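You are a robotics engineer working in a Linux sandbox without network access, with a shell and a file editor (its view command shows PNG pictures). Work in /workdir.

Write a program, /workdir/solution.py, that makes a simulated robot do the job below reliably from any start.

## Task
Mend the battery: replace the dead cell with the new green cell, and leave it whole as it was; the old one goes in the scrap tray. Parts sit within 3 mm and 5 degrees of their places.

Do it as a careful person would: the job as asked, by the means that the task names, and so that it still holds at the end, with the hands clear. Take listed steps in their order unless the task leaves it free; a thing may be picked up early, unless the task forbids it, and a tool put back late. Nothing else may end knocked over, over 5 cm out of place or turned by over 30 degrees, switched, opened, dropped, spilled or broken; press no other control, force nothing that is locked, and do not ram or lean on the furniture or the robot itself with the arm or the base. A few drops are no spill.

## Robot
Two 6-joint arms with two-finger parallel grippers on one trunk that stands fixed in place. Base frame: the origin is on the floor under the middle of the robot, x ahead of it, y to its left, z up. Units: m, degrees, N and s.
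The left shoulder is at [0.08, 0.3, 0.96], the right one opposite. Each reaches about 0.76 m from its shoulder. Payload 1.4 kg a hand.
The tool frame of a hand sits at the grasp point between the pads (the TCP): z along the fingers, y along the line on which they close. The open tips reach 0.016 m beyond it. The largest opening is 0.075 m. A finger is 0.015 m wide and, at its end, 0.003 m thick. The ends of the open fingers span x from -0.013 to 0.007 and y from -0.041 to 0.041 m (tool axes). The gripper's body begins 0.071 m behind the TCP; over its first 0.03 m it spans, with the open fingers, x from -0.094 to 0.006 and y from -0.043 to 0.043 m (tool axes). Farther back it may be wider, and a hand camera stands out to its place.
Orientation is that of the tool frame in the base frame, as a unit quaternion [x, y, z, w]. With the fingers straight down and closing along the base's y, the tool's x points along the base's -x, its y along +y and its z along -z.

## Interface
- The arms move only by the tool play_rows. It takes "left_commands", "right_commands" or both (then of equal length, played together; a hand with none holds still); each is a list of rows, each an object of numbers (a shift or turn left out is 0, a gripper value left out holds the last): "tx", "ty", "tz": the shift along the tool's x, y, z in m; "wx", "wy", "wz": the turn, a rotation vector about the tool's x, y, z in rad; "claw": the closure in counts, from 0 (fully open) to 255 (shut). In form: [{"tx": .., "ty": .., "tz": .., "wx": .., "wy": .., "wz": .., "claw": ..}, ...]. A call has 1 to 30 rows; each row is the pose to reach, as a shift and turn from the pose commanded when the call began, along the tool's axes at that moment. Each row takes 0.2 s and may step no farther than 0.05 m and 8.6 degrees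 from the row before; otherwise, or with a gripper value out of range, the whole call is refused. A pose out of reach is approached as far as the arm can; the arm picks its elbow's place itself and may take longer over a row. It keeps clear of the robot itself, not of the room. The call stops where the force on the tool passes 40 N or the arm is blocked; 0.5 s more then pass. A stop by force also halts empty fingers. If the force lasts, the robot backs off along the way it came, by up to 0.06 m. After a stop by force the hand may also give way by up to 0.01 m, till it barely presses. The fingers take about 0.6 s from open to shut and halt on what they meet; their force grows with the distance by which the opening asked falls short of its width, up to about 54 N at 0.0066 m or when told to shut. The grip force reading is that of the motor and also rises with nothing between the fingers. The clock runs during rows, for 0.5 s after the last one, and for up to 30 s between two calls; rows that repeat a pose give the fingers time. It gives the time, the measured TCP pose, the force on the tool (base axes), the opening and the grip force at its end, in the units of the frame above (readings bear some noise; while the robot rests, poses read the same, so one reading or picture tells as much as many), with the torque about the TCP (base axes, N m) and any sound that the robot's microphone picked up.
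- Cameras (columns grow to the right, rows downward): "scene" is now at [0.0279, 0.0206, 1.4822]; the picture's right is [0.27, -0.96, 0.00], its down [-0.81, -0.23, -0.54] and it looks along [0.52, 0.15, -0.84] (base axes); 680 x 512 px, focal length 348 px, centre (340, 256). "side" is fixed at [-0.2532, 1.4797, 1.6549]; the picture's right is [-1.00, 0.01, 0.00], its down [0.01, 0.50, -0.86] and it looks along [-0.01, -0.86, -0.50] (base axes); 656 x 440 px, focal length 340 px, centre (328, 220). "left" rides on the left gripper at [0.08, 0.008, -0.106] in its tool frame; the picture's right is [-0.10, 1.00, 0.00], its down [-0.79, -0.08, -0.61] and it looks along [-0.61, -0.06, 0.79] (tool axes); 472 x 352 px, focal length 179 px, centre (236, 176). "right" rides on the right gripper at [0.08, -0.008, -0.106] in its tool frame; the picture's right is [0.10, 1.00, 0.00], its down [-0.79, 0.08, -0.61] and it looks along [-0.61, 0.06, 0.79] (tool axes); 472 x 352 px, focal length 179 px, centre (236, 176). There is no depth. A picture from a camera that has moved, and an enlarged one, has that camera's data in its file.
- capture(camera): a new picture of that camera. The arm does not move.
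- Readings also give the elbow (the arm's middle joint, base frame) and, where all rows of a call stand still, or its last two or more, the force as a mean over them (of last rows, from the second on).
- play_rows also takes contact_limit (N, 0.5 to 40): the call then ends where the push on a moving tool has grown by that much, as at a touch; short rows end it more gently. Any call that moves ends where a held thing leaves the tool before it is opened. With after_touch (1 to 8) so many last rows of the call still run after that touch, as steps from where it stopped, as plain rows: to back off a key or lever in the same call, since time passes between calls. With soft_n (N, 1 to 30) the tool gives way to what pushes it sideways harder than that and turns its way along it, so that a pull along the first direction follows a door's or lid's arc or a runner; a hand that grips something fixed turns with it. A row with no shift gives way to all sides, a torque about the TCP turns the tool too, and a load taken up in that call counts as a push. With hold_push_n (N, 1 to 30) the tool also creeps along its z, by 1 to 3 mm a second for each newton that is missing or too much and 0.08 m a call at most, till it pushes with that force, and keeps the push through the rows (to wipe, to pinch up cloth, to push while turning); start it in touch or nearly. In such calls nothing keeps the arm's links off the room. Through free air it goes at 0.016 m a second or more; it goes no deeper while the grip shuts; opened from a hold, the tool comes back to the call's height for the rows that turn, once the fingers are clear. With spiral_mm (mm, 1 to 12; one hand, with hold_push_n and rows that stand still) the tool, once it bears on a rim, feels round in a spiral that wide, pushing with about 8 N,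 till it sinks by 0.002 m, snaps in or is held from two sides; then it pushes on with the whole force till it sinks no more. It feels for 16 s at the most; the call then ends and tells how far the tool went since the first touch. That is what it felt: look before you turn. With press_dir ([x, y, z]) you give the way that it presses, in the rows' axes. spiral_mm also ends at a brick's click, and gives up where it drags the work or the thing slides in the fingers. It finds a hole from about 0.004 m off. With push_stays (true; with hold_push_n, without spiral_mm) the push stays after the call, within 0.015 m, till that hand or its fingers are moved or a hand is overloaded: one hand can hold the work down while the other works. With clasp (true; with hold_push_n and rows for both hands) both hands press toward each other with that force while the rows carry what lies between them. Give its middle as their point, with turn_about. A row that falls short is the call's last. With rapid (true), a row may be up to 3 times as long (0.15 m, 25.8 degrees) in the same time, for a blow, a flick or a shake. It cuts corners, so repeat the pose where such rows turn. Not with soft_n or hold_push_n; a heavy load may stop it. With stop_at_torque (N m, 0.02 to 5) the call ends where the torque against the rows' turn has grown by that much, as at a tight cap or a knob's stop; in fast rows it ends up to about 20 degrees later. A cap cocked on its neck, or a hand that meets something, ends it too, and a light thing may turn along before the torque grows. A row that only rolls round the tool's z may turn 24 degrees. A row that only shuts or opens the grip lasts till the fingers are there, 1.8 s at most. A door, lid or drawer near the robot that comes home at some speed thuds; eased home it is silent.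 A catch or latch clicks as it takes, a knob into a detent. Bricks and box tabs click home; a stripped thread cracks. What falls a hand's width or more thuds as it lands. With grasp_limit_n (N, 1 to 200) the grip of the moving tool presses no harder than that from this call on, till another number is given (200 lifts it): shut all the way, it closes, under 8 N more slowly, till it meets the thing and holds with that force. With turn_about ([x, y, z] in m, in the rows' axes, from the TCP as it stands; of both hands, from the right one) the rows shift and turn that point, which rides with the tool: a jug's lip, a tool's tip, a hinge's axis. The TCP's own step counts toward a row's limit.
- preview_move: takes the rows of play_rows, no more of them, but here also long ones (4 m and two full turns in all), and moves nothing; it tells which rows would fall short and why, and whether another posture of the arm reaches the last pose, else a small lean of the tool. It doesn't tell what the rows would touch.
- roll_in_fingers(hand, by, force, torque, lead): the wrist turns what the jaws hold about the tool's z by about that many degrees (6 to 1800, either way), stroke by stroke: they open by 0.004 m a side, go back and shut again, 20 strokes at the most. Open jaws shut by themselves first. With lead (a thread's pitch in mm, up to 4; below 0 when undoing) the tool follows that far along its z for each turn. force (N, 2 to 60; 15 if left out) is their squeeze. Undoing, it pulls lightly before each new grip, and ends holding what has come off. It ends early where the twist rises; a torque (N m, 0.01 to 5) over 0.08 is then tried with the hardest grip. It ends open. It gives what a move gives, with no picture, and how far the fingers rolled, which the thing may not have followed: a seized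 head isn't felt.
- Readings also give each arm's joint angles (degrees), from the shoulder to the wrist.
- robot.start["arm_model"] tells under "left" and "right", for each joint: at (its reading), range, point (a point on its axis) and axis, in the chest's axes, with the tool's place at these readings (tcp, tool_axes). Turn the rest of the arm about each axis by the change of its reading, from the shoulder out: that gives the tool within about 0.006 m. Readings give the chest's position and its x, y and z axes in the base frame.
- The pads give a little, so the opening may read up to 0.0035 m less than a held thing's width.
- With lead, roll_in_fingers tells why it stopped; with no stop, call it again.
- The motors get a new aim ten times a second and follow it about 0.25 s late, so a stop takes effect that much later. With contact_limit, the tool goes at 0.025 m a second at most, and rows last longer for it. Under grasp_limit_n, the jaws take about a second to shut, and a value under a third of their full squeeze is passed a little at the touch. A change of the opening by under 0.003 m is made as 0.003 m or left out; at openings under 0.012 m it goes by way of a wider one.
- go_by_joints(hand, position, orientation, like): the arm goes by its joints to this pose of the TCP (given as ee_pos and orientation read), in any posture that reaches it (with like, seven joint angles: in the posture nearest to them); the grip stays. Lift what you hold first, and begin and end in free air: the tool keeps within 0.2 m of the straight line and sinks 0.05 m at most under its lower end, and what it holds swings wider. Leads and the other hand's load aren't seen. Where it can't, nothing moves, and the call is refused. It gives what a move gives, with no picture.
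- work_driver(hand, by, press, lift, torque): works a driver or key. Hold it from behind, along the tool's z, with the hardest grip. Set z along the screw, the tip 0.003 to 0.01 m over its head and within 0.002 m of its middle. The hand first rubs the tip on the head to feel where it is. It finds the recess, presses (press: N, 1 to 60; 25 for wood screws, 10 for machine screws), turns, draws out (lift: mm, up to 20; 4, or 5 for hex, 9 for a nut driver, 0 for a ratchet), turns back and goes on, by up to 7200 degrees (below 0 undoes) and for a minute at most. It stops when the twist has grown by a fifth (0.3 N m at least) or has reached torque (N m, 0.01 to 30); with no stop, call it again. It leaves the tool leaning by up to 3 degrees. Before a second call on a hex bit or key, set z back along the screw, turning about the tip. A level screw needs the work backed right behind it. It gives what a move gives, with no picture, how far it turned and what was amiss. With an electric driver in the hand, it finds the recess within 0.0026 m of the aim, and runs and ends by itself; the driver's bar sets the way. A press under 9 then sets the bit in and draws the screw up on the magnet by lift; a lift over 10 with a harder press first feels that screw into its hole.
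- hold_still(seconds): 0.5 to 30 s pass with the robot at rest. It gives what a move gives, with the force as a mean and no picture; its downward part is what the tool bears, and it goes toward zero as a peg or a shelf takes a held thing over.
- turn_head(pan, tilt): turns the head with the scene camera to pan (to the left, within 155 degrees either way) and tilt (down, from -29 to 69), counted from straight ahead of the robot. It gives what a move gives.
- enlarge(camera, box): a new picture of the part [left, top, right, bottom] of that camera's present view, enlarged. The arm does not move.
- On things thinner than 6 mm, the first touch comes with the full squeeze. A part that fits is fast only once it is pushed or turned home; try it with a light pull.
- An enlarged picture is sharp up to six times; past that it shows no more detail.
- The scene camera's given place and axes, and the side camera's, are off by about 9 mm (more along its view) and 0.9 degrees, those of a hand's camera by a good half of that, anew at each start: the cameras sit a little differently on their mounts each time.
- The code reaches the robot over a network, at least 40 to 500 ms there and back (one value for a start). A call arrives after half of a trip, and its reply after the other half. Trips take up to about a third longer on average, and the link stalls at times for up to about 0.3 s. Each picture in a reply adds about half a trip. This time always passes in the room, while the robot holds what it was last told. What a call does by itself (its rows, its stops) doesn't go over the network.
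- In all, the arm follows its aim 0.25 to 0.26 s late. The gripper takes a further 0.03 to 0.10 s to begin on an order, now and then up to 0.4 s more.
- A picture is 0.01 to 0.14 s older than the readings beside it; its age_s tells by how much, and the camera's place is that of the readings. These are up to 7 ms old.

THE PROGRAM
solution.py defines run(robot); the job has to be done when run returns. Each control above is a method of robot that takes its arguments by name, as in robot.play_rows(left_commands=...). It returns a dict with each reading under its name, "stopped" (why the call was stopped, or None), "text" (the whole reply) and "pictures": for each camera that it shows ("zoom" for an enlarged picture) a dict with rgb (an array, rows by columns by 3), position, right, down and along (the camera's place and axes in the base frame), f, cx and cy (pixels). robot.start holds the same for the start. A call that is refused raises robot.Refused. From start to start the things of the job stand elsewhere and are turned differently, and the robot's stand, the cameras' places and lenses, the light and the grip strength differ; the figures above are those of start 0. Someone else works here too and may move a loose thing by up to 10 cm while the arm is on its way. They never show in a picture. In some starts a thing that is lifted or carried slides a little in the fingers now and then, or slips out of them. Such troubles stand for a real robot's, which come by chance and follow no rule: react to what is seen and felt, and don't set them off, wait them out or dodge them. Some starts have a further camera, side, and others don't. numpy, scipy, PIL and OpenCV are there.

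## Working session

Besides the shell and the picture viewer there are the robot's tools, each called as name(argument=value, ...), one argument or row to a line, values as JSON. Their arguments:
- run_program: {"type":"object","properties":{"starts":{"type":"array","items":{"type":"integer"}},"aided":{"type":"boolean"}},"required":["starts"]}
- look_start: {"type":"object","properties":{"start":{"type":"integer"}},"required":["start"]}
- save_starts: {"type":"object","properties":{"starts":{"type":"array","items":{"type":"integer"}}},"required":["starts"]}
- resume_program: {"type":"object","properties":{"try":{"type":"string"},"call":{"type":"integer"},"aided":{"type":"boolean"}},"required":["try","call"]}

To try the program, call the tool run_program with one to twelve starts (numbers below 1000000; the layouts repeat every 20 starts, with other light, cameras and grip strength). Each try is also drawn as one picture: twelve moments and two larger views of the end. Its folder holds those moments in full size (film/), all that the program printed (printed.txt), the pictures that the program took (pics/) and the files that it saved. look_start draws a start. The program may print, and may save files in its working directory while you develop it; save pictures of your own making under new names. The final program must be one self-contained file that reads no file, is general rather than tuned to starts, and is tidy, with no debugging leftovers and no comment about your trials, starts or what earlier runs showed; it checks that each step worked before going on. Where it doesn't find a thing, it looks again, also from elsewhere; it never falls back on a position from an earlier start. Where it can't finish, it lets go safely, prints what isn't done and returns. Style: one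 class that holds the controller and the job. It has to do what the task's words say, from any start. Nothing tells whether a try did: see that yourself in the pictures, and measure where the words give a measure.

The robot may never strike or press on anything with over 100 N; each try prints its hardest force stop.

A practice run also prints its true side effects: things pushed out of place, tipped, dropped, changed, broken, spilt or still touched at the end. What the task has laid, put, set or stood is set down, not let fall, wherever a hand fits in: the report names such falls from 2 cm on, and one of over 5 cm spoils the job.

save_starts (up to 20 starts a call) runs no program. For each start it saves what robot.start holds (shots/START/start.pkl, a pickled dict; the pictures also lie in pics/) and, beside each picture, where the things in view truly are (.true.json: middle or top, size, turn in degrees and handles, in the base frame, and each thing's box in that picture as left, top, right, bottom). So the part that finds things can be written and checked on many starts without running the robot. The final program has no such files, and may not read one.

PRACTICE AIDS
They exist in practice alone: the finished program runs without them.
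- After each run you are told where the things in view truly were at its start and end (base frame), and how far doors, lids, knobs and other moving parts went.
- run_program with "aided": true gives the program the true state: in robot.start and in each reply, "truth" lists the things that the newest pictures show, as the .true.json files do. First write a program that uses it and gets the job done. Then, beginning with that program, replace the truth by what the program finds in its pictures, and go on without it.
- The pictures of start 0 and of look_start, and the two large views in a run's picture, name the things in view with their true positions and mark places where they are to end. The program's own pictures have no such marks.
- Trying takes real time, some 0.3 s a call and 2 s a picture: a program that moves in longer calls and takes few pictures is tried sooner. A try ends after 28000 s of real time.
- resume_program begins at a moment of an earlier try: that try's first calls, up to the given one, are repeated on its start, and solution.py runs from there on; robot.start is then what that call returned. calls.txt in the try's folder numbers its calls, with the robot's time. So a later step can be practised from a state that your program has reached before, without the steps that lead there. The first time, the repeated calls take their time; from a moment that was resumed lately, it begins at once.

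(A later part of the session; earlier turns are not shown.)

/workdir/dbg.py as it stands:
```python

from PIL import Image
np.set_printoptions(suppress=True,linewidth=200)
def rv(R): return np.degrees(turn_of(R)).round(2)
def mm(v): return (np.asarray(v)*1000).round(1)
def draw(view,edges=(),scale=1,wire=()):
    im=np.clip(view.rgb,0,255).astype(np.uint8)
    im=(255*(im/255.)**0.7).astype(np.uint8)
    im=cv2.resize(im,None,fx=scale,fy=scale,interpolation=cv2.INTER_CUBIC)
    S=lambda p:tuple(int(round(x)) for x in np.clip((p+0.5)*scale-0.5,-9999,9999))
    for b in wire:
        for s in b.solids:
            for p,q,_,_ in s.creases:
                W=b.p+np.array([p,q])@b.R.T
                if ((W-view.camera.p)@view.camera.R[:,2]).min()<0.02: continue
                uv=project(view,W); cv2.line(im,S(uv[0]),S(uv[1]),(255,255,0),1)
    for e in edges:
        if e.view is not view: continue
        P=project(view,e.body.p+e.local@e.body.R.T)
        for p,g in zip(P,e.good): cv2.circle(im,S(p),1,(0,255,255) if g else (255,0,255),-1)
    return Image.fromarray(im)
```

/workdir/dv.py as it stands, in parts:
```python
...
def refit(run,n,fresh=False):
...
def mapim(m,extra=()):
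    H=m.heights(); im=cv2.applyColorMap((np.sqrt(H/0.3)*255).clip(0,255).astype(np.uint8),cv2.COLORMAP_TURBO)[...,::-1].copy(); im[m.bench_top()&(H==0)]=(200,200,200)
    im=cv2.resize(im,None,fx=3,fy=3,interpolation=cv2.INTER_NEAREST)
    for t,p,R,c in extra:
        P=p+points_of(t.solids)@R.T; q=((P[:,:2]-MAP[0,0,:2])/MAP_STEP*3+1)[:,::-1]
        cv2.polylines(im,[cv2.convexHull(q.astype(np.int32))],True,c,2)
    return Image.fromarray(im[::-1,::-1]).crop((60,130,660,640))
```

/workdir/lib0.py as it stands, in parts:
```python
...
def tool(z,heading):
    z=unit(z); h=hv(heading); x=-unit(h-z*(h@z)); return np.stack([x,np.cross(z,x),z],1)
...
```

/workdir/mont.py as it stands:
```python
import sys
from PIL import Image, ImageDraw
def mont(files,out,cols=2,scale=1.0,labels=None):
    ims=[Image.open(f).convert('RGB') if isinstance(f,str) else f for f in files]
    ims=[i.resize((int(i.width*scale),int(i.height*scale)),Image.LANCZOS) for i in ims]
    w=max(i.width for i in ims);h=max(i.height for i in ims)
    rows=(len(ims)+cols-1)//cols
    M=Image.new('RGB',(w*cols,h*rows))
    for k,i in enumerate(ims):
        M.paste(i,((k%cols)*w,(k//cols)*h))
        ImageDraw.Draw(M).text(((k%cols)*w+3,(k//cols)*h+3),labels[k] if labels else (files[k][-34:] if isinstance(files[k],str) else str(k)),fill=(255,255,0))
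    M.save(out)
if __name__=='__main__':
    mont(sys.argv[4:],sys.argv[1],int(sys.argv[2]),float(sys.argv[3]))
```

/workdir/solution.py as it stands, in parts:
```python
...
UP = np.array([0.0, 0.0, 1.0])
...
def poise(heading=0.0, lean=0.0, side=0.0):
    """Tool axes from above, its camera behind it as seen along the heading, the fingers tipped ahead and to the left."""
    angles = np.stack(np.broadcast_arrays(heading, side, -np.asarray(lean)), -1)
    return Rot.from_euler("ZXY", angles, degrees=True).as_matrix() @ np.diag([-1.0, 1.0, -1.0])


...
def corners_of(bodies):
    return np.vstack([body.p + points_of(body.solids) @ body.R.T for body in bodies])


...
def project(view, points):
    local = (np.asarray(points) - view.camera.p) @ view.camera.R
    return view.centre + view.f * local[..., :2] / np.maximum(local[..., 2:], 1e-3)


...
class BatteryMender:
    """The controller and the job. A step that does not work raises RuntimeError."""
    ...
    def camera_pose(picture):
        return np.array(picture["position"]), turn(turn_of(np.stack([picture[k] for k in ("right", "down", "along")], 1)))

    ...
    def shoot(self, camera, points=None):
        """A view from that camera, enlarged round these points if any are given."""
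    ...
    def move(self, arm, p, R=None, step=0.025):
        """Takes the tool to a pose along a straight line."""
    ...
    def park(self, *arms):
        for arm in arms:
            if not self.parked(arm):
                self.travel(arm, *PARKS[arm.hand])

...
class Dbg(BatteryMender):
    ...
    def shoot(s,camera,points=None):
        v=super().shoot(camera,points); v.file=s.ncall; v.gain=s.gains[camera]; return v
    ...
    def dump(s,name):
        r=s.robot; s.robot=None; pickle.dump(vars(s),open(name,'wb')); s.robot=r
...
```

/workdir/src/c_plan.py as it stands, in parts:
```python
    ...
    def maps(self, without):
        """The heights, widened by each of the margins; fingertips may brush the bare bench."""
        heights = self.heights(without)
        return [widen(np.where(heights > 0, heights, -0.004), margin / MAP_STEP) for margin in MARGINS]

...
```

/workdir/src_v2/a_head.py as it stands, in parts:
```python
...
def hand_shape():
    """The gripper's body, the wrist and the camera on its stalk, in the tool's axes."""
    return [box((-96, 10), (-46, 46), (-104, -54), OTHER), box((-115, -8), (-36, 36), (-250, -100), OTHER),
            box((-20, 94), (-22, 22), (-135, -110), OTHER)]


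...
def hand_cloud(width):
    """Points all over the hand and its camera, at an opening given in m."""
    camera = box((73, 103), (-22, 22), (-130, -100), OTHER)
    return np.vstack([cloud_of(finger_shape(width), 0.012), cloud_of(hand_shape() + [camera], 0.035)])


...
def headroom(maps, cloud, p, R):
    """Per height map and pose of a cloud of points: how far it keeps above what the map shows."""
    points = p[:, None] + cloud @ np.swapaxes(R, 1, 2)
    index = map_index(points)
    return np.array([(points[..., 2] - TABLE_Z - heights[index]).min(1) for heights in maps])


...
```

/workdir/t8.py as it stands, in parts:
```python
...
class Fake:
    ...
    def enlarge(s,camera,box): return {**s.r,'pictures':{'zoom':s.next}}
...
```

run_program(
  starts=[64,45,53,42,47,40,43,46,50,52,56,58],
)

```text
start 64: the program ran to its end; ended at 378 s after 317 calls; force stops 0; side effects: none; picture: runs/027_start64/film.png
truly, at the start (base frame, m): battery shell middle [0.509, 0.28, 0.755], turned -26.0 degrees; green cell middle [0.42, 0.152, 0.749], turned -10.0 degrees; black battery cover middle [0.496, 0.287, 0.766], turned -26.0 degrees; scrap tray top [0.499, 0.03, 0.744], turned 108.0 degrees; red controller card middle [0.294, 0.431, 0.786], turned -45.0 degrees; white dust filter middle [0.253, 0.472, 0.79], turned -45.0 degrees; blue bumper middle [0.212, 0.334, 0.747], turned -45.0 degrees; fan rack middle [0.253, 0.472, 0.75], turned -45.0 degrees; case fan middle [0.215, 0.511, 0.781], turned -45.0 degrees; red bumper middle [0.18, 0.366, 0.747], turned -45.0 degrees; cradle middle [0.334, 0.228, 0.747], turned -45.0 degrees; yellow bumper middle [0.147, 0.399, 0.747], turned -45.0 degrees; green bumper middle [0.115, 0.431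, 0.747], turned -45.0 degrees; scrap tray middle [0.499, 0.03, 0.752], turned 108.0 degrees; drive store base middle [0.066, 0.631, 0.814], turned -45.0 degrees; top bar middle [0.144, 0.709, 0.753], turned -45.0 degrees
truly, at the end (base frame, m): battery shell middle [0.509, 0.286, 0.755], turned -26.0 degrees; green cell middle [0.493, 0.288, 0.757], turned -26.0 degrees; black battery cover middle [0.495, 0.293, 0.766], turned -26.0 degrees; dead cell middle [0.501, 0.03, 0.753], turned -71.0 degrees; scrap tray top [0.498, 0.029, 0.744], turned 108.0 degrees; red controller card middle [0.294, 0.431, 0.786], turned -45.0 degrees; white dust filter middle [0.253, 0.472, 0.79], turned -45.0 degrees; case fan middle [0.215, 0.511, 0.781], turned -45.0 degrees; fan rack middle [0.253, 0.472, 0.75], turned -45.0 degrees; red bumper middle [0.18, 0.366, 0.747], turned -45.0 degrees; yellow bumper middle [0.147, 0.399, 0.747], turned -45.0 degrees; blue bumper middle [0.212, 0.334, 0.747], turned -45.0 degrees; green bumper middle [0.115, 0.431, 0.747], turned -45.0 degrees; cradle middle [0.334, 0.228, 0.747], turned -45.0 degrees; drive store base middle [0.066, 0.631, 0.814], turned -45.0 degrees; top bar middle [0.144, 0.709, 0.753], turned -45.0 degrees
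The battery is mended, and the dead cell is in the scrap tray.

start 45: the program ran to its end; ended at 395 s after 295 calls; force stops 1, the hardest at 40 N; side effects: none; picture: runs/027_start45/film.png
truly, at the start (base frame, m): battery shell middle [0.492, 0.226, 0.755], turned -51.0 degrees; green cell middle [0.34, 0.167, 0.753], turned -140.0 degrees; black battery cover middle [0.483, 0.237, 0.766], turned -51.0 degrees; scrap tray top [0.647, 0.059, 0.744], turned -165.0 degrees; red controller card middle [0.365, 0.361, 0.786], turned -45.0 degrees; red bumper middle [0.25, 0.296, 0.747], turned -45.0 degrees; blue bumper middle [0.283, 0.263, 0.747], turned -45.0 degrees; white dust filter middle [0.324, 0.402, 0.79], turned -45.0 degrees; yellow bumper middle [0.218, 0.328, 0.747], turned -45.0 degrees; case fan middle [0.286, 0.44, 0.781], turned -45.0 degrees; green bumper middle [0.185, 0.361, 0.747], turned -45.0 degrees; fan rack middle [0.324, 0.402, 0.75], turned -45.0 degrees; cradle middle [0.385, 0.188, 0.747], turned -57.0 degrees; drive store base middle [0.136, 0.561, 0.814], turned -45.0 degrees; top bar middle [0.214, 0.639, 0.753], turned -45.0 degrees; leaflet middle [0.677, 0.331, 0.873], turned -46.0 degrees
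truly, at the end (base frame, m): battery shell middle [0.498, 0.227, 0.755], turned -51.0 degrees; black battery cover middle [0.488, 0.239, 0.766], turned -51.0 degrees; dead cell middle [0.652, 0.059, 0.753], turned -15.0 degrees; scrap tray top [0.647, 0.059, 0.744], turned -165.0 degrees; case fan middle [0.286, 0.44, 0.781], turned -45.0 degrees; white dust filter middle [0.324, 0.402, 0.79], turned -45.0 degrees; green bumper middle [0.185, 0.361, 0.747], turned -45.0 degrees; red controller card middle [0.365, 0.361, 0.786], turned -45.0 degrees; yellow bumper middle [0.218, 0.328, 0.747], turned -45.0 degrees; fan rack middle [0.324, 0.402, 0.75], turned -45.0 degrees; drive store base middle [0.136, 0.561, 0.814], turned -45.0 degrees; red bumper middle [0.25, 0.296, 0.747], turned -45.0 degrees; blue bumper middle [0.283, 0.263, 0.747], turned -45.0 degrees; top bar middle [0.214, 0.639, 0.753], turned -45.0 degrees; green banded hard disk middle [0.029, 0.711, 0.796], turned -45.0 degrees; cradle middle [0.386, 0.187, 0.747], turned -57.0 degrees
Trouble: the left arm was stopped: stopped in row 6 (left hand): the force on the tool passed its limit at 40 N (the readings are from after the stop); the commanded pose is now the measured one
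The battery is mended, and the dead cell is in the scrap tray.

start 53: the program ran to its end; ended at 341 s after 268 calls; force stops 0; side effects: none; picture: runs/027_start53/film.png
truly, at the start (base frame, m): battery shell middle [0.543, 0.16, 0.755], turned -31.0 degrees; green cell middle [0.356, 0.156, 0.749], turned -17.0 degrees; black battery cover middle [0.53, 0.168, 0.766], turned -31.0 degrees; scrap tray top [0.435, 0.047, 0.744], turned -144.0 degrees; cradle middle [0.264, 0.228, 0.747], turned -45.0 degrees; red controller card middle [0.224, 0.431, 0.786], turned -45.0 degrees; scrap tray middle [0.435, 0.047, 0.752], turned -144.0 degrees; white dust filter middle [0.182, 0.472, 0.79], turned -45.0 degrees; red bumper middle [0.109, 0.366, 0.747], turned -45.0 degrees; fan rack middle [0.182, 0.472, 0.75], turned -45.0 degrees; case fan middle [0.144, 0.511, 0.781], turned -45.0 degrees; yellow bumper middle [0.076, 0.399, 0.747], turned -45.0 degrees; leaflet middle [0.674, 0.385, 0.873], turned -28.0 degrees; green bumper middle [0.044, 0.431, 0.747], turned -45.0 degrees
truly, at the end (base frame, m): battery shell middle [0.543, 0.156, 0.755], turned -30.0 degrees; black battery cover middle [0.53, 0.163, 0.766], turned -30.0 degrees; dead cell middle [0.437, 0.049, 0.753], turned 36.0 degrees; scrap tray top [0.435, 0.047, 0.744], turned -145.0 degrees; red controller card middle [0.224, 0.431, 0.786], turned -45.0 degrees; white dust filter middle [0.182, 0.472, 0.79], turned -45.0 degrees; case fan middle [0.144, 0.511, 0.781], turned -45.0 degrees; fan rack middle [0.182, 0.472, 0.75], turned -45.0 degrees; red bumper middle [0.109, 0.366, 0.747], turned -45.0 degrees; yellow bumper middle [0.076, 0.399, 0.747],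 turned -45.0 degrees; green bumper middle [0.044, 0.431, 0.747], turned -45.0 degrees; cradle middle [0.264, 0.228, 0.747], turned -45.0 degrees; drive store base middle [-0.005, 0.631, 0.814], turned -45.0 degrees; scrap tray middle [0.435, 0.047, 0.752], turned -145.0 degrees; top bar middle [0.073, 0.709, 0.753], turned -45.0 degrees; leaflet middle [0.21, 0.846, 0.873], turned -45.0 degrees
The battery is mended, and the dead cell is in the scrap tray.

start 42: the program ran to its end; ended at 421 s after 278 calls; force stops 0; side effects: none; picture: runs/027_start42/film.png
truly, at the start (base frame, m): battery shell middle [0.485, 0.209, 0.755], turned -16.0 degrees; green cell middle [0.344, 0.119, 0.752], turned 145.0 degrees; black battery cover middle [0.471, 0.213, 0.766], turned -16.0 degrees; scrap tray top [0.407, 0.047, 0.744], turned 43.0 degrees; scrap tray middle [0.407, 0.047, 0.752], turned 43.0 degrees; cradle middle [0.296, 0.168, 0.747], turned -50.0 degrees; red controller card middle [0.259, 0.396, 0.786], turned -45.0 degrees; blue bumper middle [0.177, 0.298, 0.747], turned -45.0 degrees; white dust filter middle [0.218, 0.437, 0.79], turned -45.0 degrees; fan rack middle [0.218, 0.437, 0.75], turned -45.0 degrees; case fan middle [0.18, 0.475, 0.781], turned -45.0 degrees; yellow bumper middle [0.112, 0.363, 0.747], turned -45.0 degrees; green bumper middle [0.079, 0.396, 0.747], turned -45.0 degrees
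truly, at the end (base frame, m): battery shell middle [0.486, 0.207, 0.755], turned -16.0 degrees; green cell middle [0.471, 0.206, 0.757], turned -16.0 degrees; black battery cover middle [0.472, 0.211, 0.766], turned -16.0 degrees; dead cell middle [0.406, 0.047, 0.753], turned 43.0 degrees; scrap tray top [0.407, 0.047, 0.744], turned 43.0 degrees; red controller card middle [0.259, 0.396, 0.786], turned -45.0 degrees; white dust filter middle [0.218, 0.437, 0.79], turned -45.0 degrees; case fan middle [0.18, 0.475, 0.781], turned -45.0 degrees; fan rack middle [0.218, 0.437, 0.75], turned -45.0 degrees; yellow bumper middle [0.112, 0.363, 0.747], turned -45.0 degrees; blue bumper middle [0.177, 0.298, 0.747], turned -45.0 degrees; green bumper middle [0.079, 0.396, 0.747], turned -45.0 degrees; drive store base middle [0.03, 0.596, 0.814], turned -45.0 degrees; top bar middle [0.108, 0.674, 0.753], turned -45.0 degrees; scrap tray middle [0.407, 0.047, 0.752], turned 43.0 degrees; cradle middle [0.296, 0.169, 0.747], turned -49.0 degrees
The battery is mended, and the dead cell is in the scrap tray.

start 47: the program ran to its end; ended at 438 s after 271 calls; force stops 0; side effects: none; picture: runs/027_start47/film.png
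truly, at the start (base frame, m): battery shell middle [0.528, 0.181, 0.755], turned -56.0 degrees; green cell middle [0.49, 0.105, 0.749], turned -52.0 degrees; black battery cover middle [0.519, 0.193, 0.766], turned -56.0 degrees; scrap tray top [0.593, -0.107, 0.744], turned -45.0 degrees; cradle middle [0.299, 0.193, 0.747], turned -45.0 degrees; red controller card middle [0.259, 0.396, 0.786], turned -45.0 degrees; blue bumper middle [0.177, 0.298, 0.747], turned -45.0 degrees; white dust filter middle [0.218, 0.437, 0.79], turned -45.0 degrees; fan rack middle [0.218, 0.437, 0.75], turned -45.0 degrees; yellow bumper middle [0.112, 0.363, 0.747], turned -45.0 degrees; case fan middle [0.18, 0.475, 0.781], turned -45.0 degrees; green bumper middle [0.079, 0.396, 0.747], turned -45.0 degrees; leaflet middle [0.708, 0.28, 0.873], turned -41.0 degrees; scrap tray middle [0.593, -0.107, 0.752], turned -45.0 degrees
truly, at the end (base frame, m): battery shell middle [0.531, 0.177, 0.755], turned -56.0 degrees; green cell middle [0.519, 0.186, 0.757], turned -56.0 degrees; black battery cover middle [0.523, 0.189, 0.766], turned -56.0 degrees; dead cell middle [0.598, -0.11, 0.753], turned -28.0 degrees; scrap tray top [0.593, -0.107, 0.744], turned -45.0 degrees; red controller card middle [0.259, 0.396, 0.786], turned -45.0 degrees; white dust filter middle [0.218, 0.437, 0.79], turned -45.0 degrees; case fan middle [0.18, 0.475, 0.781], turned -45.0 degrees; fan rack middle [0.218, 0.437, 0.75], turned -45.0 degrees; yellow bumper middle [0.112, 0.363, 0.747], turned -45.0 degrees; green bumper middle [0.079, 0.396, 0.747], turned -45.0 degrees; blue bumper middle [0.177, 0.298, 0.747], turned -45.0 degrees; drive store base middle [0.03, 0.596, 0.814], turned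 -45.0 degrees; cradle middle [0.299, 0.193, 0.747], turned -45.0 degrees; top bar middle [0.108, 0.674, 0.753], turned -45.0 degrees; leaflet middle [0.245, 0.811, 0.873], turned -45.0 degrees
The battery is mended, and the dead cell is in the scrap tray.

start 40: the program ran to its end; ended at 394 s after 292 calls; force stops 0; side effects: none; picture: runs/027_start40/film.png
truly, at the start (base frame, m): battery shell middle [0.487, 0.237, 0.755], turned -25.0 degrees; green cell middle [0.381, 0.15, 0.749], turned 66.0 degrees; black battery cover middle [0.473, 0.244, 0.766], turned -25.0 degrees; scrap tray top [0.64, 0.035, 0.744], turned 90.0 degrees; red controller card middle [0.294, 0.431, 0.786], turned -45.0 degrees; cradle middle [0.334, 0.228, 0.747], turned -45.0 degrees; blue bumper middle [0.212, 0.334, 0.747], turned -45.0 degrees; red bumper middle [0.18, 0.366, 0.747], turned -45.0 degrees; white dust filter middle [0.253, 0.472, 0.79], turned -45.0 degrees; yellow bumper middle [0.147, 0.399, 0.747], turned -45.0 degrees; fan rack middle [0.253, 0.472, 0.75], turned -45.0 degrees; case fan middle [0.215, 0.511, 0.781], turned -45.0 degrees; green bumper middle [0.115, 0.431, 0.747], turned -45.0 degrees; scrap tray middle [0.64, 0.035, 0.752], turned 90.0 degrees
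truly, at the end (base frame, m): battery shell middle [0.485, 0.236, 0.755], turned -25.0 degrees; green cell middle [0.47, 0.237, 0.757], turned -25.0 degrees; black battery cover middle [0.471, 0.242, 0.766], turned -25.0 degrees; dead cell middle [0.645, 0.049, 0.753], turned -44.0 degrees; scrap tray top [0.64, 0.035, 0.744], turned 90.0 degrees; white dust filter middle [0.253, 0.472, 0.79], turned -45.0 degrees; red controller card middle [0.294, 0.431, 0.786], turned -45.0 degrees; case fan middle [0.215, 0.511, 0.781], turned -45.0 degrees; fan rack middle [0.253, 0.472, 0.75], turned -45.0 degrees; yellow bumper middle [0.147, 0.399, 0.747], turned -45.0 degrees; red bumper middle [0.18, 0.366, 0.747], turned -45.0 degrees; green bumper middle [0.115, 0.431, 0.747], turned -45.0 degrees; blue bumper middle [0.212, 0.334, 0.747], turned -45.0 degrees; drive store base middle [0.066, 0.631, 0.814], turned -45.0 degrees; cradle middle [0.334, 0.228, 0.747], turned -45.0 degrees; top bar middle [0.144, 0.709, 0.753], turned -45.0 degrees
The battery is mended, and the dead cell is in the scrap tray.

start 43: the program ran to its end; ended at 337 s after 235 calls; force stops 0; side effects: none; picture: runs/027_start43/film.png
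truly, at the start (base frame, m): battery shell middle [0.441, 0.044, 0.755], turned -59.0 degrees; green cell middle [0.527, 0.114, 0.749], turned 15.0 degrees; black battery cover middle [0.434, 0.057, 0.766], turned -59.0 degrees; scrap tray top [0.593, -0.107, 0.744], turned -45.0 degrees; cradle middle [0.299, 0.193, 0.747], turned -45.0 degrees; blue bumper middle [0.177, 0.298, 0.747], turned -45.0 degrees; red controller card middle [0.259, 0.396, 0.786], turned -45.0 degrees; red bumper middle [0.144, 0.331, 0.747], turned -45.0 degrees; white dust filter middle [0.218, 0.437, 0.79], turned -45.0 degrees; yellow bumper middle [0.112, 0.363, 0.747], turned -45.0 degrees; fan rack middle [0.218, 0.437, 0.75], turned -45.0 degrees; case fan middle [0.18, 0.475, 0.781], turned -45.0 degrees; scrap tray middle [0.593, -0.107, 0.752], turned -45.0 degrees; green bumper middle [0.079, 0.396, 0.747], turned -45.0 degrees
truly, at the end (base frame, m): battery shell middle [0.441, 0.053, 0.755], turned -57.0 degrees; green cell middle [0.429, 0.063, 0.757], turned -58.0 degrees; black battery cover middle [0.433, 0.065, 0.766], turned -58.0 degrees; dead cell middle [0.597, -0.111, 0.753], turned 150.0 degrees; scrap tray top [0.593, -0.107, 0.744], turned -45.0 degrees; red controller card middle [0.259, 0.396, 0.786], turned -45.0 degrees; white dust filter middle [0.218, 0.437, 0.79], turned -45.0 degrees; case fan middle [0.18, 0.475, 0.781], turned -45.0 degrees; fan rack middle [0.218, 0.437, 0.75], turned -45.0 degrees; yellow bumper middle [0.112, 0.363, 0.747], turned -45.0 degrees; blue bumper middle [0.177, 0.298, 0.747], turned -45.0 degrees; green bumper middle [0.079, 0.396, 0.747], turned -45.0 degrees; drive store base middle [0.03, 0.596, 0.814],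 turned -45.0 degrees; cradle middle [0.299, 0.193, 0.747], turned -45.0 degrees; top bar middle [0.108, 0.674, 0.753], turned -45.0 degrees; leaflet middle [0.245, 0.811, 0.873], turned -45.0 degrees
The battery is mended, and the dead cell is in the scrap tray.

start 46: the program ran to its end; ended at 368 s after 267 calls; force stops 0; side effects: none; picture: runs/027_start46/film.png
truly, at the start (base frame, m): battery shell middle [0.449, 0.251, 0.755], turned -21.0 degrees; green cell middle [0.395, 0.041, 0.749], turned -23.0 degrees; black battery cover middle [0.435, 0.256, 0.766], turned -21.0 degrees; scrap tray top [0.557, -0.072, 0.744], turned -45.0 degrees; cradle middle [0.264, 0.228, 0.747], turned -45.0 degrees; red controller card middle [0.224, 0.431, 0.786], turned -45.0 degrees; blue bumper middle [0.141, 0.334, 0.747], turned -45.0 degrees; white dust filter middle [0.182, 0.472, 0.79], turned -45.0 degrees; red bumper middle [0.109, 0.366, 0.747], turned -45.0 degrees; fan rack middle [0.182, 0.472, 0.75], turned -45.0 degrees; yellow bumper middle [0.076, 0.399, 0.747], turned -45.0 degrees; case fan middle [0.144, 0.511, 0.781], turned -45.0 degrees; scrap tray middle [0.557, -0.072, 0.752], turned -45.0 degrees; green bumper middle [0.044, 0.431, 0.747], turned -45.0 degrees
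truly, at the end (base frame, m): battery shell middle [0.445, 0.252, 0.755], turned -21.0 degrees; black battery cover middle [0.431, 0.257, 0.766], turned -21.0 degrees; dead cell middle [0.562, -0.076, 0.753], turned -29.0 degrees; scrap tray top [0.557, -0.072, 0.744], turned -45.0 degrees; red controller card middle [0.224, 0.431, 0.786], turned -45.0 degrees; white dust filter middle [0.182, 0.472, 0.79], turned -45.0 degrees; case fan middle [0.144, 0.511, 0.781], turned -45.0 degrees; fan rack middle [0.182, 0.472, 0.75], turned -45.0 degrees; blue bumper middle [0.141, 0.334, 0.747], turned -45.0 degrees; red bumper middle [0.109, 0.366, 0.747], turned -45.0 degrees; yellow bumper middle [0.076, 0.399, 0.747], turned -45.0 degrees; green bumper middle [0.044, 0.431, 0.747], turned -45.0 degrees; cradle middle [0.264, 0.228, 0.747], turned -45.0 degrees; drive store base middle [-0.005, 0.631, 0.814], turned -45.0 degrees; top bar middle [0.073, 0.709, 0.753], turned -45.0 degrees; scrap tray middle [0.557, -0.072, 0.752], turned -45.0 degrees
The battery is mended, and the dead cell is in the scrap tray.

start 50: the program ran to its end; ended at 418 s after 302 calls; force stops 0; side effects: none; picture: runs/027_start50/film.png
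truly, at the start (base frame, m): battery shell middle [0.507, 0.261, 0.755], turned -35.0 degrees; green cell middle [0.438, 0.086, 0.749], turned 63.0 degrees; black battery cover middle [0.494, 0.27, 0.766], turned -35.0 degrees; scrap tray top [0.622, 0.024, 0.744], turned -2.0 degrees; red controller card middle [0.294, 0.431, 0.786], turned -45.0 degrees; white dust filter middle [0.253, 0.472, 0.79], turned -45.0 degrees; fan rack middle [0.253, 0.472, 0.75], turned -45.0 degrees; blue bumper middle [0.212, 0.334, 0.747], turned -45.0 degrees; case fan middle [0.215, 0.511, 0.781], turned -45.0 degrees; red bumper middle [0.18, 0.366, 0.747], turned -45.0 degrees; cradle middle [0.334, 0.228, 0.747], turned -45.0 degrees; yellow bumper middle [0.147, 0.399, 0.747], turned -45.0 degrees; green bumper middle [0.115, 0.431, 0.747], turned -45.0 degrees; scrap tray middle [0.622, 0.024, 0.752], turned -2.0 degrees; drive store base middle [0.066, 0.631, 0.814], turned -45.0 degrees; top bar middle [0.144, 0.709, 0.753], turned -45.0 degrees
truly, at the end (base frame, m): battery shell middle [0.508, 0.257, 0.755], turned -35.0 degrees; green cell middle [0.493, 0.262, 0.757], turned -35.0 degrees; black battery cover middle [0.496, 0.266, 0.766], turned -35.0 degrees; dead cell middle [0.628, 0.021, 0.753], turned -19.0 degrees; scrap tray top [0.622, 0.024, 0.744], turned -2.0 degrees; red controller card middle [0.294, 0.431, 0.786], turned -45.0 degrees; white dust filter middle [0.253, 0.472, 0.79], turned -45.0 degrees; case fan middle [0.215, 0.511, 0.781], turned -45.0 degrees; fan rack middle [0.253, 0.472, 0.75], turned -45.0 degrees; red bumper middle [0.18, 0.366, 0.747], turned -45.0 degrees; yellow bumper middle [0.147, 0.399, 0.747], turned -45.0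 degrees; blue bumper middle [0.212, 0.334, 0.747], turned -45.0 degrees; green bumper middle [0.115, 0.431, 0.747], turned -45.0 degrees; cradle middle [0.334, 0.228, 0.747], turned -45.0 degrees; drive store base middle [0.066, 0.631, 0.814], turned -45.0 degrees; top bar middle [0.144, 0.709, 0.753], turned -45.0 degrees
Trouble: the new cell is not where it should be
The battery is mended, and the dead cell is in the scrap tray.

start 52: the program ran to its end; ended at 473 s after 335 calls; force stops 0; side effects: none; picture: runs/027_start52/film.png
truly, at the start (base frame, m): battery shell middle [0.463, 0.17, 0.755], turned -29.0 degrees; green cell middle [0.442, 0.027, 0.749], turned -130.0 degrees; black battery cover middle [0.45, 0.177, 0.766], turned -29.0 degrees; scrap tray top [0.593, -0.107, 0.744], turned -45.0 degrees; cradle middle [0.299, 0.193, 0.747], turned -45.0 degrees; red controller card middle [0.259, 0.396, 0.786], turned -45.0 degrees; blue bumper middle [0.177, 0.298, 0.747], turned -45.0 degrees; white dust filter middle [0.218, 0.437, 0.79], turned -45.0 degrees; fan rack middle [0.218, 0.437, 0.75], turned -45.0 degrees; yellow bumper middle [0.112, 0.363, 0.747], turned -45.0 degrees; case fan middle [0.18, 0.475, 0.781], turned -45.0 degrees; leaflet middle [0.615, 0.333, 0.873], turned -40.0 degrees; scrap tray middle [0.593, -0.107, 0.752], turned -45.0 degrees; green bumper middle [0.079, 0.396, 0.747], turned -45.0 degrees; black knurled nut middle [0.018, 0.441, 0.748], turned -45.0 degrees
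truly, at the end (base frame, m): battery shell middle [0.467, 0.169, 0.755], turned -29.0 degrees; green cell middle [0.452, 0.171, 0.757], turned -29.0 degrees; black battery cover middle [0.454, 0.176, 0.766], turned -29.0 degrees; dead cell middle [0.595, -0.109, 0.753], turned -46.0 degrees; scrap tray top [0.593, -0.108, 0.744], turned -45.0 degrees; red controller card middle [0.259, 0.396, 0.786], turned -45.0 degrees; white dust filter middle [0.218, 0.437, 0.79], turned -45.0 degrees; case fan middle [0.18, 0.475, 0.781], turned -45.0 degrees; fan rack middle [0.218, 0.437, 0.75], turned -45.0 degrees; yellow bumper middle [0.112, 0.363, 0.747], turned -45.0 degrees; blue bumper middle [0.177, 0.298, 0.747], turned -45.0 degrees; green bumper middle [0.079, 0.396, 0.747], turned -45.0 degrees; black knurled nut middle [0.018, 0.441, 0.748], turned -45.0 degrees; drive store base middle [0.03, 0.596, 0.814], turned -45.0 degrees; cradle middle [0.299, 0.193, 0.747], turned -45.0 degrees; top bar middle [0.108, 0.674, 0.753], turned -45.0 degrees
Trouble: the new cell is not where it should be
The battery is mended, and the dead cell is in the scrap tray.

start 56: the program ran to its end; ended at 370 s after 242 calls; force stops 0; side effects: none; picture: runs/027_start56/film.png
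truly, at the start (base frame, m): battery shell middle [0.466, 0.164, 0.755], turned -64.0 degrees; green cell middle [0.369, -0.021, 0.749], turned -12.0 degrees; black battery cover middle [0.459, 0.178, 0.766], turned -64.0 degrees; scrap tray top [0.569, -0.116, 0.744], turned -77.0 degrees; red controller card middle [0.294, 0.29, 0.786], turned -45.0 degrees; white dust filter middle [0.253, 0.331, 0.79], turned -45.0 degrees; blue bumper middle [0.212, 0.192, 0.747], turned -45.0 degrees; fan rack middle [0.253, 0.331, 0.75], turned -45.0 degrees; case fan middle [0.215, 0.369, 0.781], turned -45.0 degrees; red bumper middle [0.18, 0.225, 0.747], turned -45.0 degrees; cradle middle [0.334, 0.087, 0.747], turned -45.0 degrees; yellow bumper middle [0.147, 0.257, 0.747], turned -45.0 degrees; drive store base middle [0.076, 0.458, 0.822], turned -27.0 degrees; scrap tray middle [0.569, -0.116, 0.752], turned -77.0 degrees; top bar middle [0.144, 0.568, 0.753], turned -45.0 degrees
truly, at the end (base frame, m): battery shell middle [0.46, 0.177, 0.755], turned -62.0 degrees; green cell middle [0.449, 0.187, 0.757], turned -62.0 degrees; black battery cover middle [0.453, 0.19, 0.766], turned -62.0 degrees; dead cell middle [0.561, -0.12, 0.753], turned -62.0 degrees; scrap tray top [0.569, -0.116, 0.744], turned -77.0 degrees; case fan middle [0.215, 0.369, 0.781], turned -45.0 degrees; white dust filter middle [0.253, 0.331, 0.79], turned -45.0 degrees; red controller card middle [0.294, 0.29, 0.786], turned -45.0 degrees; fan rack middle [0.253, 0.331, 0.75], turned -45.0 degrees; drive store base middle [0.076, 0.458, 0.822], turned -27.0 degrees; top bar middle [0.144, 0.568, 0.753], turned -45.0 degrees; leaflet middle [0.281, 0.705, 0.873], turned -45.0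 degrees; red bumper middle [0.18, 0.225, 0.747], turned -45.0 degrees; blue bumper middle [0.212, 0.192, 0.747], turned -45.0 degrees; cradle middle [0.334, 0.087, 0.747], turned -45.0 degrees; green banded hard disk middle [-0.042, 0.64, 0.796], turned -45.0 degrees
The battery is mended, and the dead cell is in the scrap tray.

start 58: the program ran to its end; ended at 509 s after 299 calls; force stops 0; side effects: none; picture: runs/027_start58/film.png
truly, at the start (base frame, m): battery shell middle [0.516, 0.221, 0.755], turned -55.0 degrees; green cell middle [0.416, 0.089, 0.749], turned 4.0 degrees; black battery cover middle [0.507, 0.234, 0.766], turned -55.0 degrees; scrap tray top [0.628, -0.072, 0.744], turned -45.0 degrees; cradle middle [0.334, 0.228, 0.747], turned -45.0 degrees; red controller card middle [0.294, 0.431, 0.786], turned -45.0 degrees; blue bumper middle [0.212, 0.334, 0.747], turned -45.0 degrees; red bumper middle [0.18, 0.366, 0.747], turned -45.0 degrees; white dust filter middle [0.253, 0.472, 0.79], turned -45.0 degrees; yellow bumper middle [0.147, 0.399, 0.747], turned -45.0 degrees; fan rack middle [0.253, 0.472, 0.75], turned -45.0 degrees; case fan middle [0.215, 0.511, 0.781], turned -45.0 degrees; green bumper middle [0.115, 0.431, 0.747], turned -45.0 degrees; leaflet middle [0.721, 0.358, 0.873], turned -58.0 degrees; scrap tray middle [0.628, -0.072, 0.752], turned -45.0 degrees
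truly, at the end (base frame, m): battery shell middle [0.52, 0.225, 0.755], turned -55.0 degrees; black battery cover middle [0.512, 0.238, 0.766], turned -55.0 degrees; dead cell middle [0.628, -0.073, 0.753], turned -45.0 degrees; scrap tray top [0.628, -0.072, 0.744], turned -45.0 degrees; red controller card middle [0.294, 0.431, 0.786], turned -45.0 degrees; white dust filter middle [0.253, 0.472, 0.79], turned -45.0 degrees; case fan middle [0.215, 0.511, 0.781], turned -45.0 degrees; fan rack middle [0.253, 0.472, 0.75], turned -45.0 degrees; red bumper middle [0.18, 0.366, 0.747], turned -45.0 degrees; yellow bumper middle [0.147, 0.399, 0.747], turned -45.0 degrees; blue bumper middle [0.212, 0.334, 0.747], turned -45.0 degrees; green bumper middle [0.115, 0.431, 0.747], turned -45.0 degrees; cradle middle [0.334, 0.228, 0.747], turned -45.0 degrees; drive store base middle [0.066, 0.631, 0.814], turned -45.0 degrees; top bar middle [0.144, 0.709, 0.753], turned -45.0 degrees; leaflet middle [0.281, 0.846, 0.873], turned -45.0 degrees
The battery is mended, and the dead cell is in the scrap tray.
```

```bash
cd /workdir && for s in 45 50 52; do echo "== $s"; n=$(grep -n -m1 "FAIL" runs/027_start$s/log.txt | cut -d: -f1); sed -n "$((n-14)),$((n+14))p" runs/027_start$s/log.txt | cut -c1-170; done
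```

```text
== 45
[135 163.6]        play right 15 [] p [ 240.9 -180.   961.1] F [1.0, 0.1, -0.1] w 0.0
[136 164.9]        play left 3 [] p [510.   64.3 825.5] F [-0.2, -0.2, -1.0] w 0.0128
[139 164.9]   fit46 r4 battery:0.81(376/459,160/205) cover:0.92(23/23,4/4) clamp strip:0.89(101/116,7/7) new cell:0.74(87/118,49/69) scrap tray:0.84(38/45,19/19)
[139 164.9]   fit47 r12 battery:0.78(360/458,147/203) cover:0.92(23/23,4/4) clamp strip:0.89(103/117,7/7) new cell:0.73(85/118,49/69) scrap tray:0.84(38/45,19/19)
[139 164.9]      in hand clamp strip [1.7 0.4 1.7] [ 1.27 -3.41  0.17]
[139 164.9]      off seat clamp strip [[5.6, -0.8, 25.7], [4.2, -3.7, 50.6]]
[139 164.9] set_aside clamp strip
[139 164.9] plan clamp strip left lean 15  rough -> [510. 530. 740.] 45 tilt 0 True 0.7s
[139 164.9] set_down clamp strip
[140 169.1]        play left 6 [] p [509.6  64.2 966.4] F [-2.3, 1.0, -1.1] w 0.0128
[141 171.4]        play left 8 [] p [443.8 235.  968.1] F [-0.1, -0.5, -0.1] w 0.0128
[142 175.5]        play left 17 [] p [522.9 537.8 918.2] F [-2.5, -1.8, -1.1] w 0.0128
[143 175.5]    !! stopped in row 6 (left hand): the force on the tool passed its limit at 40 N (the readings are from after the stop); the commanded pose is now the measu
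[143 177.6]        play left 6 [] p [518.4 537.4 798.5] F [-3.2, -1.5, -0.2] w 0.0126
[143 177.6] FAIL in travel the left arm was stopped: stopped in row 6 (left hand): the force on the tool passed its limit at 40 N (the readings are from after the stop); 
[143 177.6] FAIL in set_down the left arm was stopped: stopped in row 6 (left hand): the force on the tool passed its limit at 40 N (the readings are from after the stop)
[143 177.6] FAIL in set_aside the left arm was stopped: stopped in row 6 (left hand): the force on the tool passed its limit at 40 N (the readings are from after the stop
[143 177.6] RECOVER
[144 178.7]        play left 2 [] p [518.5 537.5 798.7] F [-1.8, -1.3, -1.0] w 0.0126
[145 180.2]        play left 4 [] p [517.9 537.6 836.5] F [-0.1, -0.3, -1.0] w 0.0126
[145 180.2]    state [('battery', [511.5, 81.5, 740.0], -68.9), ('cover', [542.9, 241.7, 740.0], -45.2), ('clamp strip', [508.5, 527.6, 817.3], 44.9), ('new cell', [342.0
[145 180.2] set_aside clamp strip
[145 180.2] plan clamp strip left lean 15  rough -> [510. 530. 740.] 45 tilt 0 True 0.4s
[145 180.2] set_down clamp strip
[146 182.2]        play left 3 [] p [522.1 539.7 787.4] F [-2.0, -0.9, 7.4] w 0.0126
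[149 182.2]   fit48 r4 battery:0.79(199/253,97/133) cover:0.98(140/140,30/30) clamp strip:0.92(82/83,3/3) new cell:0.66(56/87,34/55) scrap tray:0.97(58/58,20/20)
[149 182.2]   fit49 r12 battery:0.76(193/253,91/133) cover:0.98(140/140,30/30) clamp strip:0.92(81/82,3/3) new cell:0.67(57/87,35/55) scrap tray:0.97(58/58,20/20)
[149 182.2]      in hand clamp strip [2.1 0.4 0.7] [ 0.97 -5.25 -0.13]
[150 185.0]        play left 4 [] p [522.2 540.8 767. ] F [-3.7, -0.8, 6.1] w 0.0126
== 50
[191 243.8] == step done True
[191 243.8]    state [('battery', [436.3, 328.8, 740.0], -81.8), ('cover', [543.2, 305.7, 739.9], -74.8), ('clamp strip', [478.0, 514.9, 740.0], 0.3), ('dead cell', [638.
[191 243.8] put_in new cell
[191 243.8] plan new cell left lean 20   -> [431.8 328.1 757.2] -82 tilt 0 True 1.3s
[191 243.8] clasp new cell
[192 251.3]        play left 2 [] p [627.5  34.6 811.8] F [0.8, -0.9, -0.5] w 0.0318
[193 256.5]        play left 20 [] p [445.6  88.3 823.9] F [1.3, -0.9, -0.7] w 0.0318
[196 256.5]   fit64 r4 new cell:0.84(176/212,96/123)
[196 256.5]   fit65 r12 new cell:0.85(181/212,102/123)
[197 258.6]        play left 2 [] p [446.7  89.8 788. ] F [0.2, -0.8, 0.3] w 0.0318
[198 259.6]        play left 1 [] p [445.3  89.6 783.1] F [-0.1, -0.1, 0.7] w 0.0318
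[201 259.6]   fit66 r4 new cell:0.05(0/136,0/74)
[201 259.6]   fit67 r12 new cell:0.05(0/136,0/74)
[201 259.6]    MISSING ['new cell']
[201 259.6] FAIL in clasp the new cell is not where it should be
[201 259.6] FAIL in put_in the new cell is not where it should be
[201 259.6] RECOVER
[202 262.1]        play left 4 [] p [444.5  89.2 820. ] F [0.2, 0.1, -1.2] w 0.0318
[202 262.1] find new cell
[204 262.1]   fit68 r12 new cell:0.77(56/71,20/32)
[205 262.1]   fit69 r12 new cell:0.16(27/125,0/67)
[206 262.1]   fit70 r12 new cell:0.64(38/64,18/41)
[206 262.1]    state [('battery', [436.1, 329.0, 740.0], -81.8), ('cover', [543.0, 305.9, 739.9], -74.8), ('clamp strip', [477.8, 515.1, 740.0], 0.3), ('dead cell', [638.
[206 262.1] put_in new cell
[206 262.1] plan new cell left lean 20   -> [431.6 328.3 757.2] -82 tilt 0 True 1.4s
[206 262.1] clasp new cell
[207 270.6]        play left 2 [] p [444.9  88.9 820.7] F [0.5, 0.1, -0.5] w 0.0318
[208 275.3]        play left 18 [] p [478.3  56.2 822.1] F [2.8, -0.9, -0.1] w 0.0318
[211 275.3]   fit71 r4 new cell:0.82(138/167,59/82)
== 52
[212 267.0] == step done True
[212 267.0]    state [('battery', [409.2, 243.0, 740.1], -67.0), ('cover', [559.3, 128.5, 739.8], -59.5), ('clamp strip', [304.6, 497.2, 740.0], -60.2), ('dead cell', [59
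[212 267.0] put_in new cell
[212 267.0] plan new cell left lean 20   -> [405.  241.2 757.3] -67 tilt 0 True 1.4s
[212 267.0] clasp new cell
[213 274.4]        play left 2 [] p [ 586.4 -101.9  817.7] F [0.3, 0.2, 0.1] w 0.0317
[214 279.7]        play left 21 [] p [439.9  30.6 821.9] F [2.6, -1.2, -0.9] w 0.0317
[217 279.7]   fit76 r4 new cell:0.89(194/218,112/132)
[217 279.7]   fit77 r12 new cell:0.91(197/218,115/132)
[218 281.9]        play left 2 [] p [439.2  34.  785.8] F [-0.3, 0.6, 0.2] w 0.0317
[219 282.9]        play left 1 [] p [441.7  32.3 782.3] F [-2.7, 0.9, 0.6] w 0.0317
[222 282.9]   fit78 r4 new cell:0.04(0/148,0/87)
[222 282.9]   fit79 r12 new cell:0.04(0/148,0/87)
[222 282.9]    MISSING ['new cell']
[222 282.9] FAIL in clasp the new cell is not where it should be
[222 282.9] FAIL in put_in the new cell is not where it should be
[222 282.9] RECOVER
[223 285.6]        play left 4 [] p [441.7  32.4 818.8] F [-1.1, -0.8, -0.6] w 0.0317
[223 285.6] find new cell
[225 285.6]   fit80 r12 new cell:0.90(149/166,76/92)
[225 285.6]    state [('battery', [409.0, 243.0, 740.1], -67.0), ('cover', [559.1, 128.5, 739.8], -59.5), ('clamp strip', [304.5, 497.1, 740.0], -60.2), ('dead cell', [59
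[225 285.6] put_in new cell
[225 285.6] plan new cell left lean 0  rough -> [382.   82.  749.2] -30 tilt 0 False 1.6s
[225 285.6] clasp new cell
[226 292.8]        play left 2 [] p [441.1  32.2 821.1] F [-0.9, 0.9, -0.4] w 0.0749
[227 294.5]        play left 4 [] p [363.3  51.5 819.5] F [1.5, -1.5, -0.9] w 0.0749
[230 294.5]   fit81 r4 new cell:0.70(92/133,52/77)
[230 294.5]   fit82 r12 new cell:0.79(107/135,61/78)
[231 296.9]        play left 2 [] p [361.6  52.7 785.7] F [-1.4, 1.0, 0.8] w 0.0749
```

```bash
cd /workdir && cat > t37.py <<'E'
from dv import *
m,views,things,reach,guess=refit('runs/027_start45',48)
hand=SimpleNamespace(solids=hand_shape())
mapim(m,[(m.strip,m.strip.p,m.strip.R,(255,0,0)),(hand,m.left.tool.p,m.left.tool.R,(255,0,255))]).save('tmp_map.png')
print(np.degrees(m.left.joints.angles), m.left.tool.p, m.left.tool.R.round(2))
print(headroom(m.maps([]),hand_cloud(0.012),m.left.tool.p[None],m.left.tool.R[None]))
E
python3 t37.py; ls runs/027_start45/film; python3 mont.py tmp_m.png 2 1.2 runs/027_start45/fit048_0.jpg runs/027_start45/fit048_1.jpg tmp_map.png runs/027_start45/film/05*; sed -n '/^\[150 /,/^\[160 /p' runs/027_start45/log.txt | grep play | cut -c1-120
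```

```text
[-27.78390352  61.81430879  54.78014194  48.10949365  93.54633468  14.38483725] [0.52170119 0.53903528 0.78713363] [[-0.68 -0.7   0.2 ]
 [-0.68  0.71  0.16]
 [-0.26 -0.03 -0.97]]
[[ 0.0338352 ]
 [ 0.0338352 ]
 [ 0.02294814]
 [-0.17706768]]
00_0s.png
01_22s.png
02_38s.png
03_63s.png
04_89s.png
05_114s.png
06_137s.png
07_176s.png
08_218s.png
09_272s.png
10_320s.png
11_395s.png
[150 185.0]        play left 4 [] p [522.2 540.8 767. ] F [-3.7, -0.8, 6.1] w 0.0126
[151 186.5]        play left 4 [] p [519.4 540.4 757.8] F [-1.9, -1.4, 10.2] w 0.0126
[152 187.8]        play left 2 [] p [524.1 536.6 758.3] F [-0.5, -2.8, 11.4] w 0.0316
[153 189.7]        play left 6 [] p [518.  539.5 801.6] F [-1.7, -1.5, -0.6] w 0.0316
[157 191.5]        play left 1 [] p [519.2 539.1 828.5] F [-2.5, -1.4, 0.6] w 0.0316
[158 193.7]        play left 7 [] p [368.2 490.9 896.8] F [1.8, 1.5, 0.5] w 0.0316
[159 195.8]        play left 7 [] p [221.2 441.8 969.6] F [1.2, 0.1, 1.1] w 0.0316
```

View /workdir/tmp_m.png

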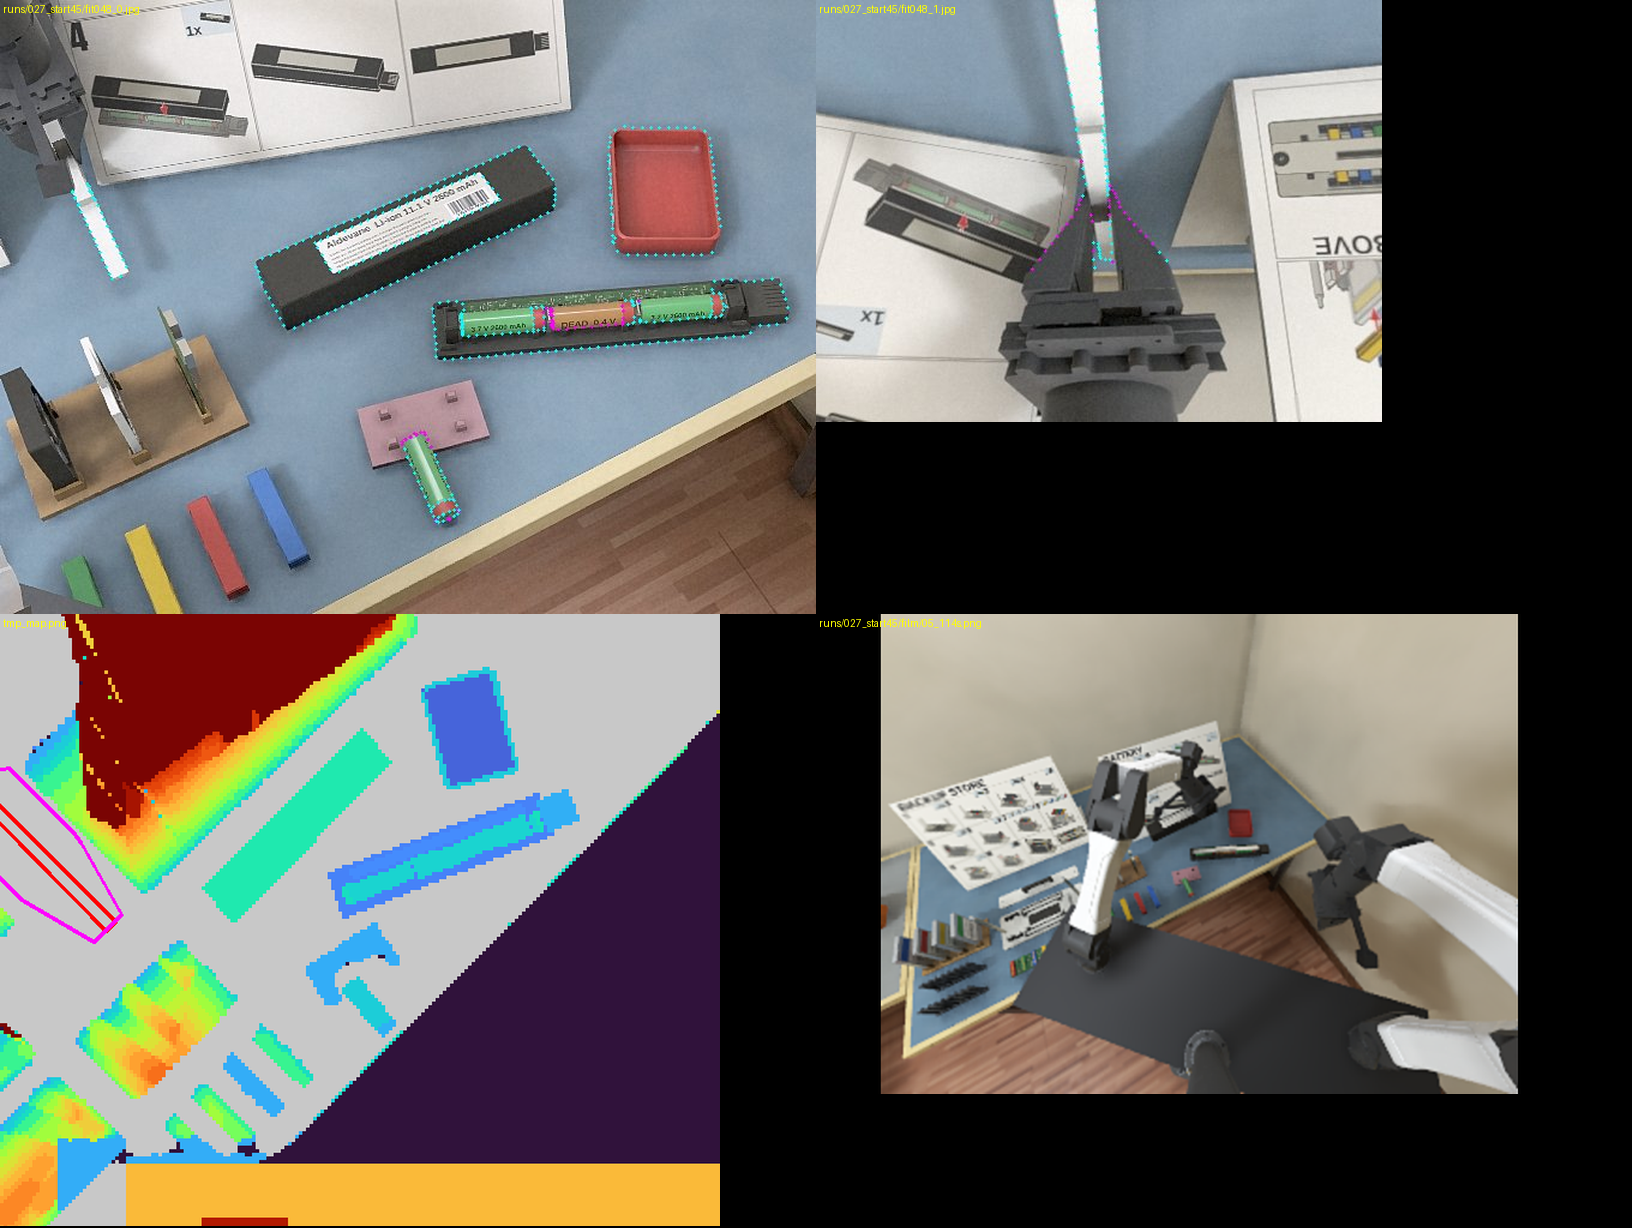

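```bash
cd /workdir && cat > x9.py <<'E'
def run(robot):
    m=BatteryMender(robot)
    m.park(*m.arms)
    out=[]
    for hd in (0,60):
        m.move(m.left,np.array([0.38,0.3,0.97]),poise(hd))
        for cam in ('side','scene'):
            if cam=='side':
                L=robot.start['pictures']['side']
                v=SimpleNamespace(camera=SimpleNamespace(p=m.camera_pose(L)[0],R=m.camera_pose(L)[1]),f=L['f'],centre=np.array([L['cx'],L['cy']]))
                c=project(v,m.left.tool.p+0.15*UP); pic=robot.enlarge(camera='side',box=[int(c[0]-75),int(c[1]-50),int(c[0]+75),int(c[1]+50)])['pictures']['zoom']
                e,R=m.camera_pose(pic)
                v=SimpleNamespace(rgb=pic['rgb'].astype(np.float32),camera=SimpleNamespace(p=e,R=R),f=pic['f'],centre=np.array([pic['cx'],pic['cy']])-0.5)
            else:
                v=m.shoot('scene',corners_of([m.left.tool]))
            out.append((SimpleNamespace(rgb=v.rgb,camera=SimpleNamespace(p=v.camera.p,R=v.camera.R),f=v.f,centre=v.centre),m.left.joints.angles.copy(),m.left.tool.p.copy(),m.left.tool.R.copy()))
    import pickle; pickle.dump((out,m.left.chain),open('wrist.pkl','wb'))
E
cat src/*.py x9.py > solution.py
```

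```text
(no output)
```

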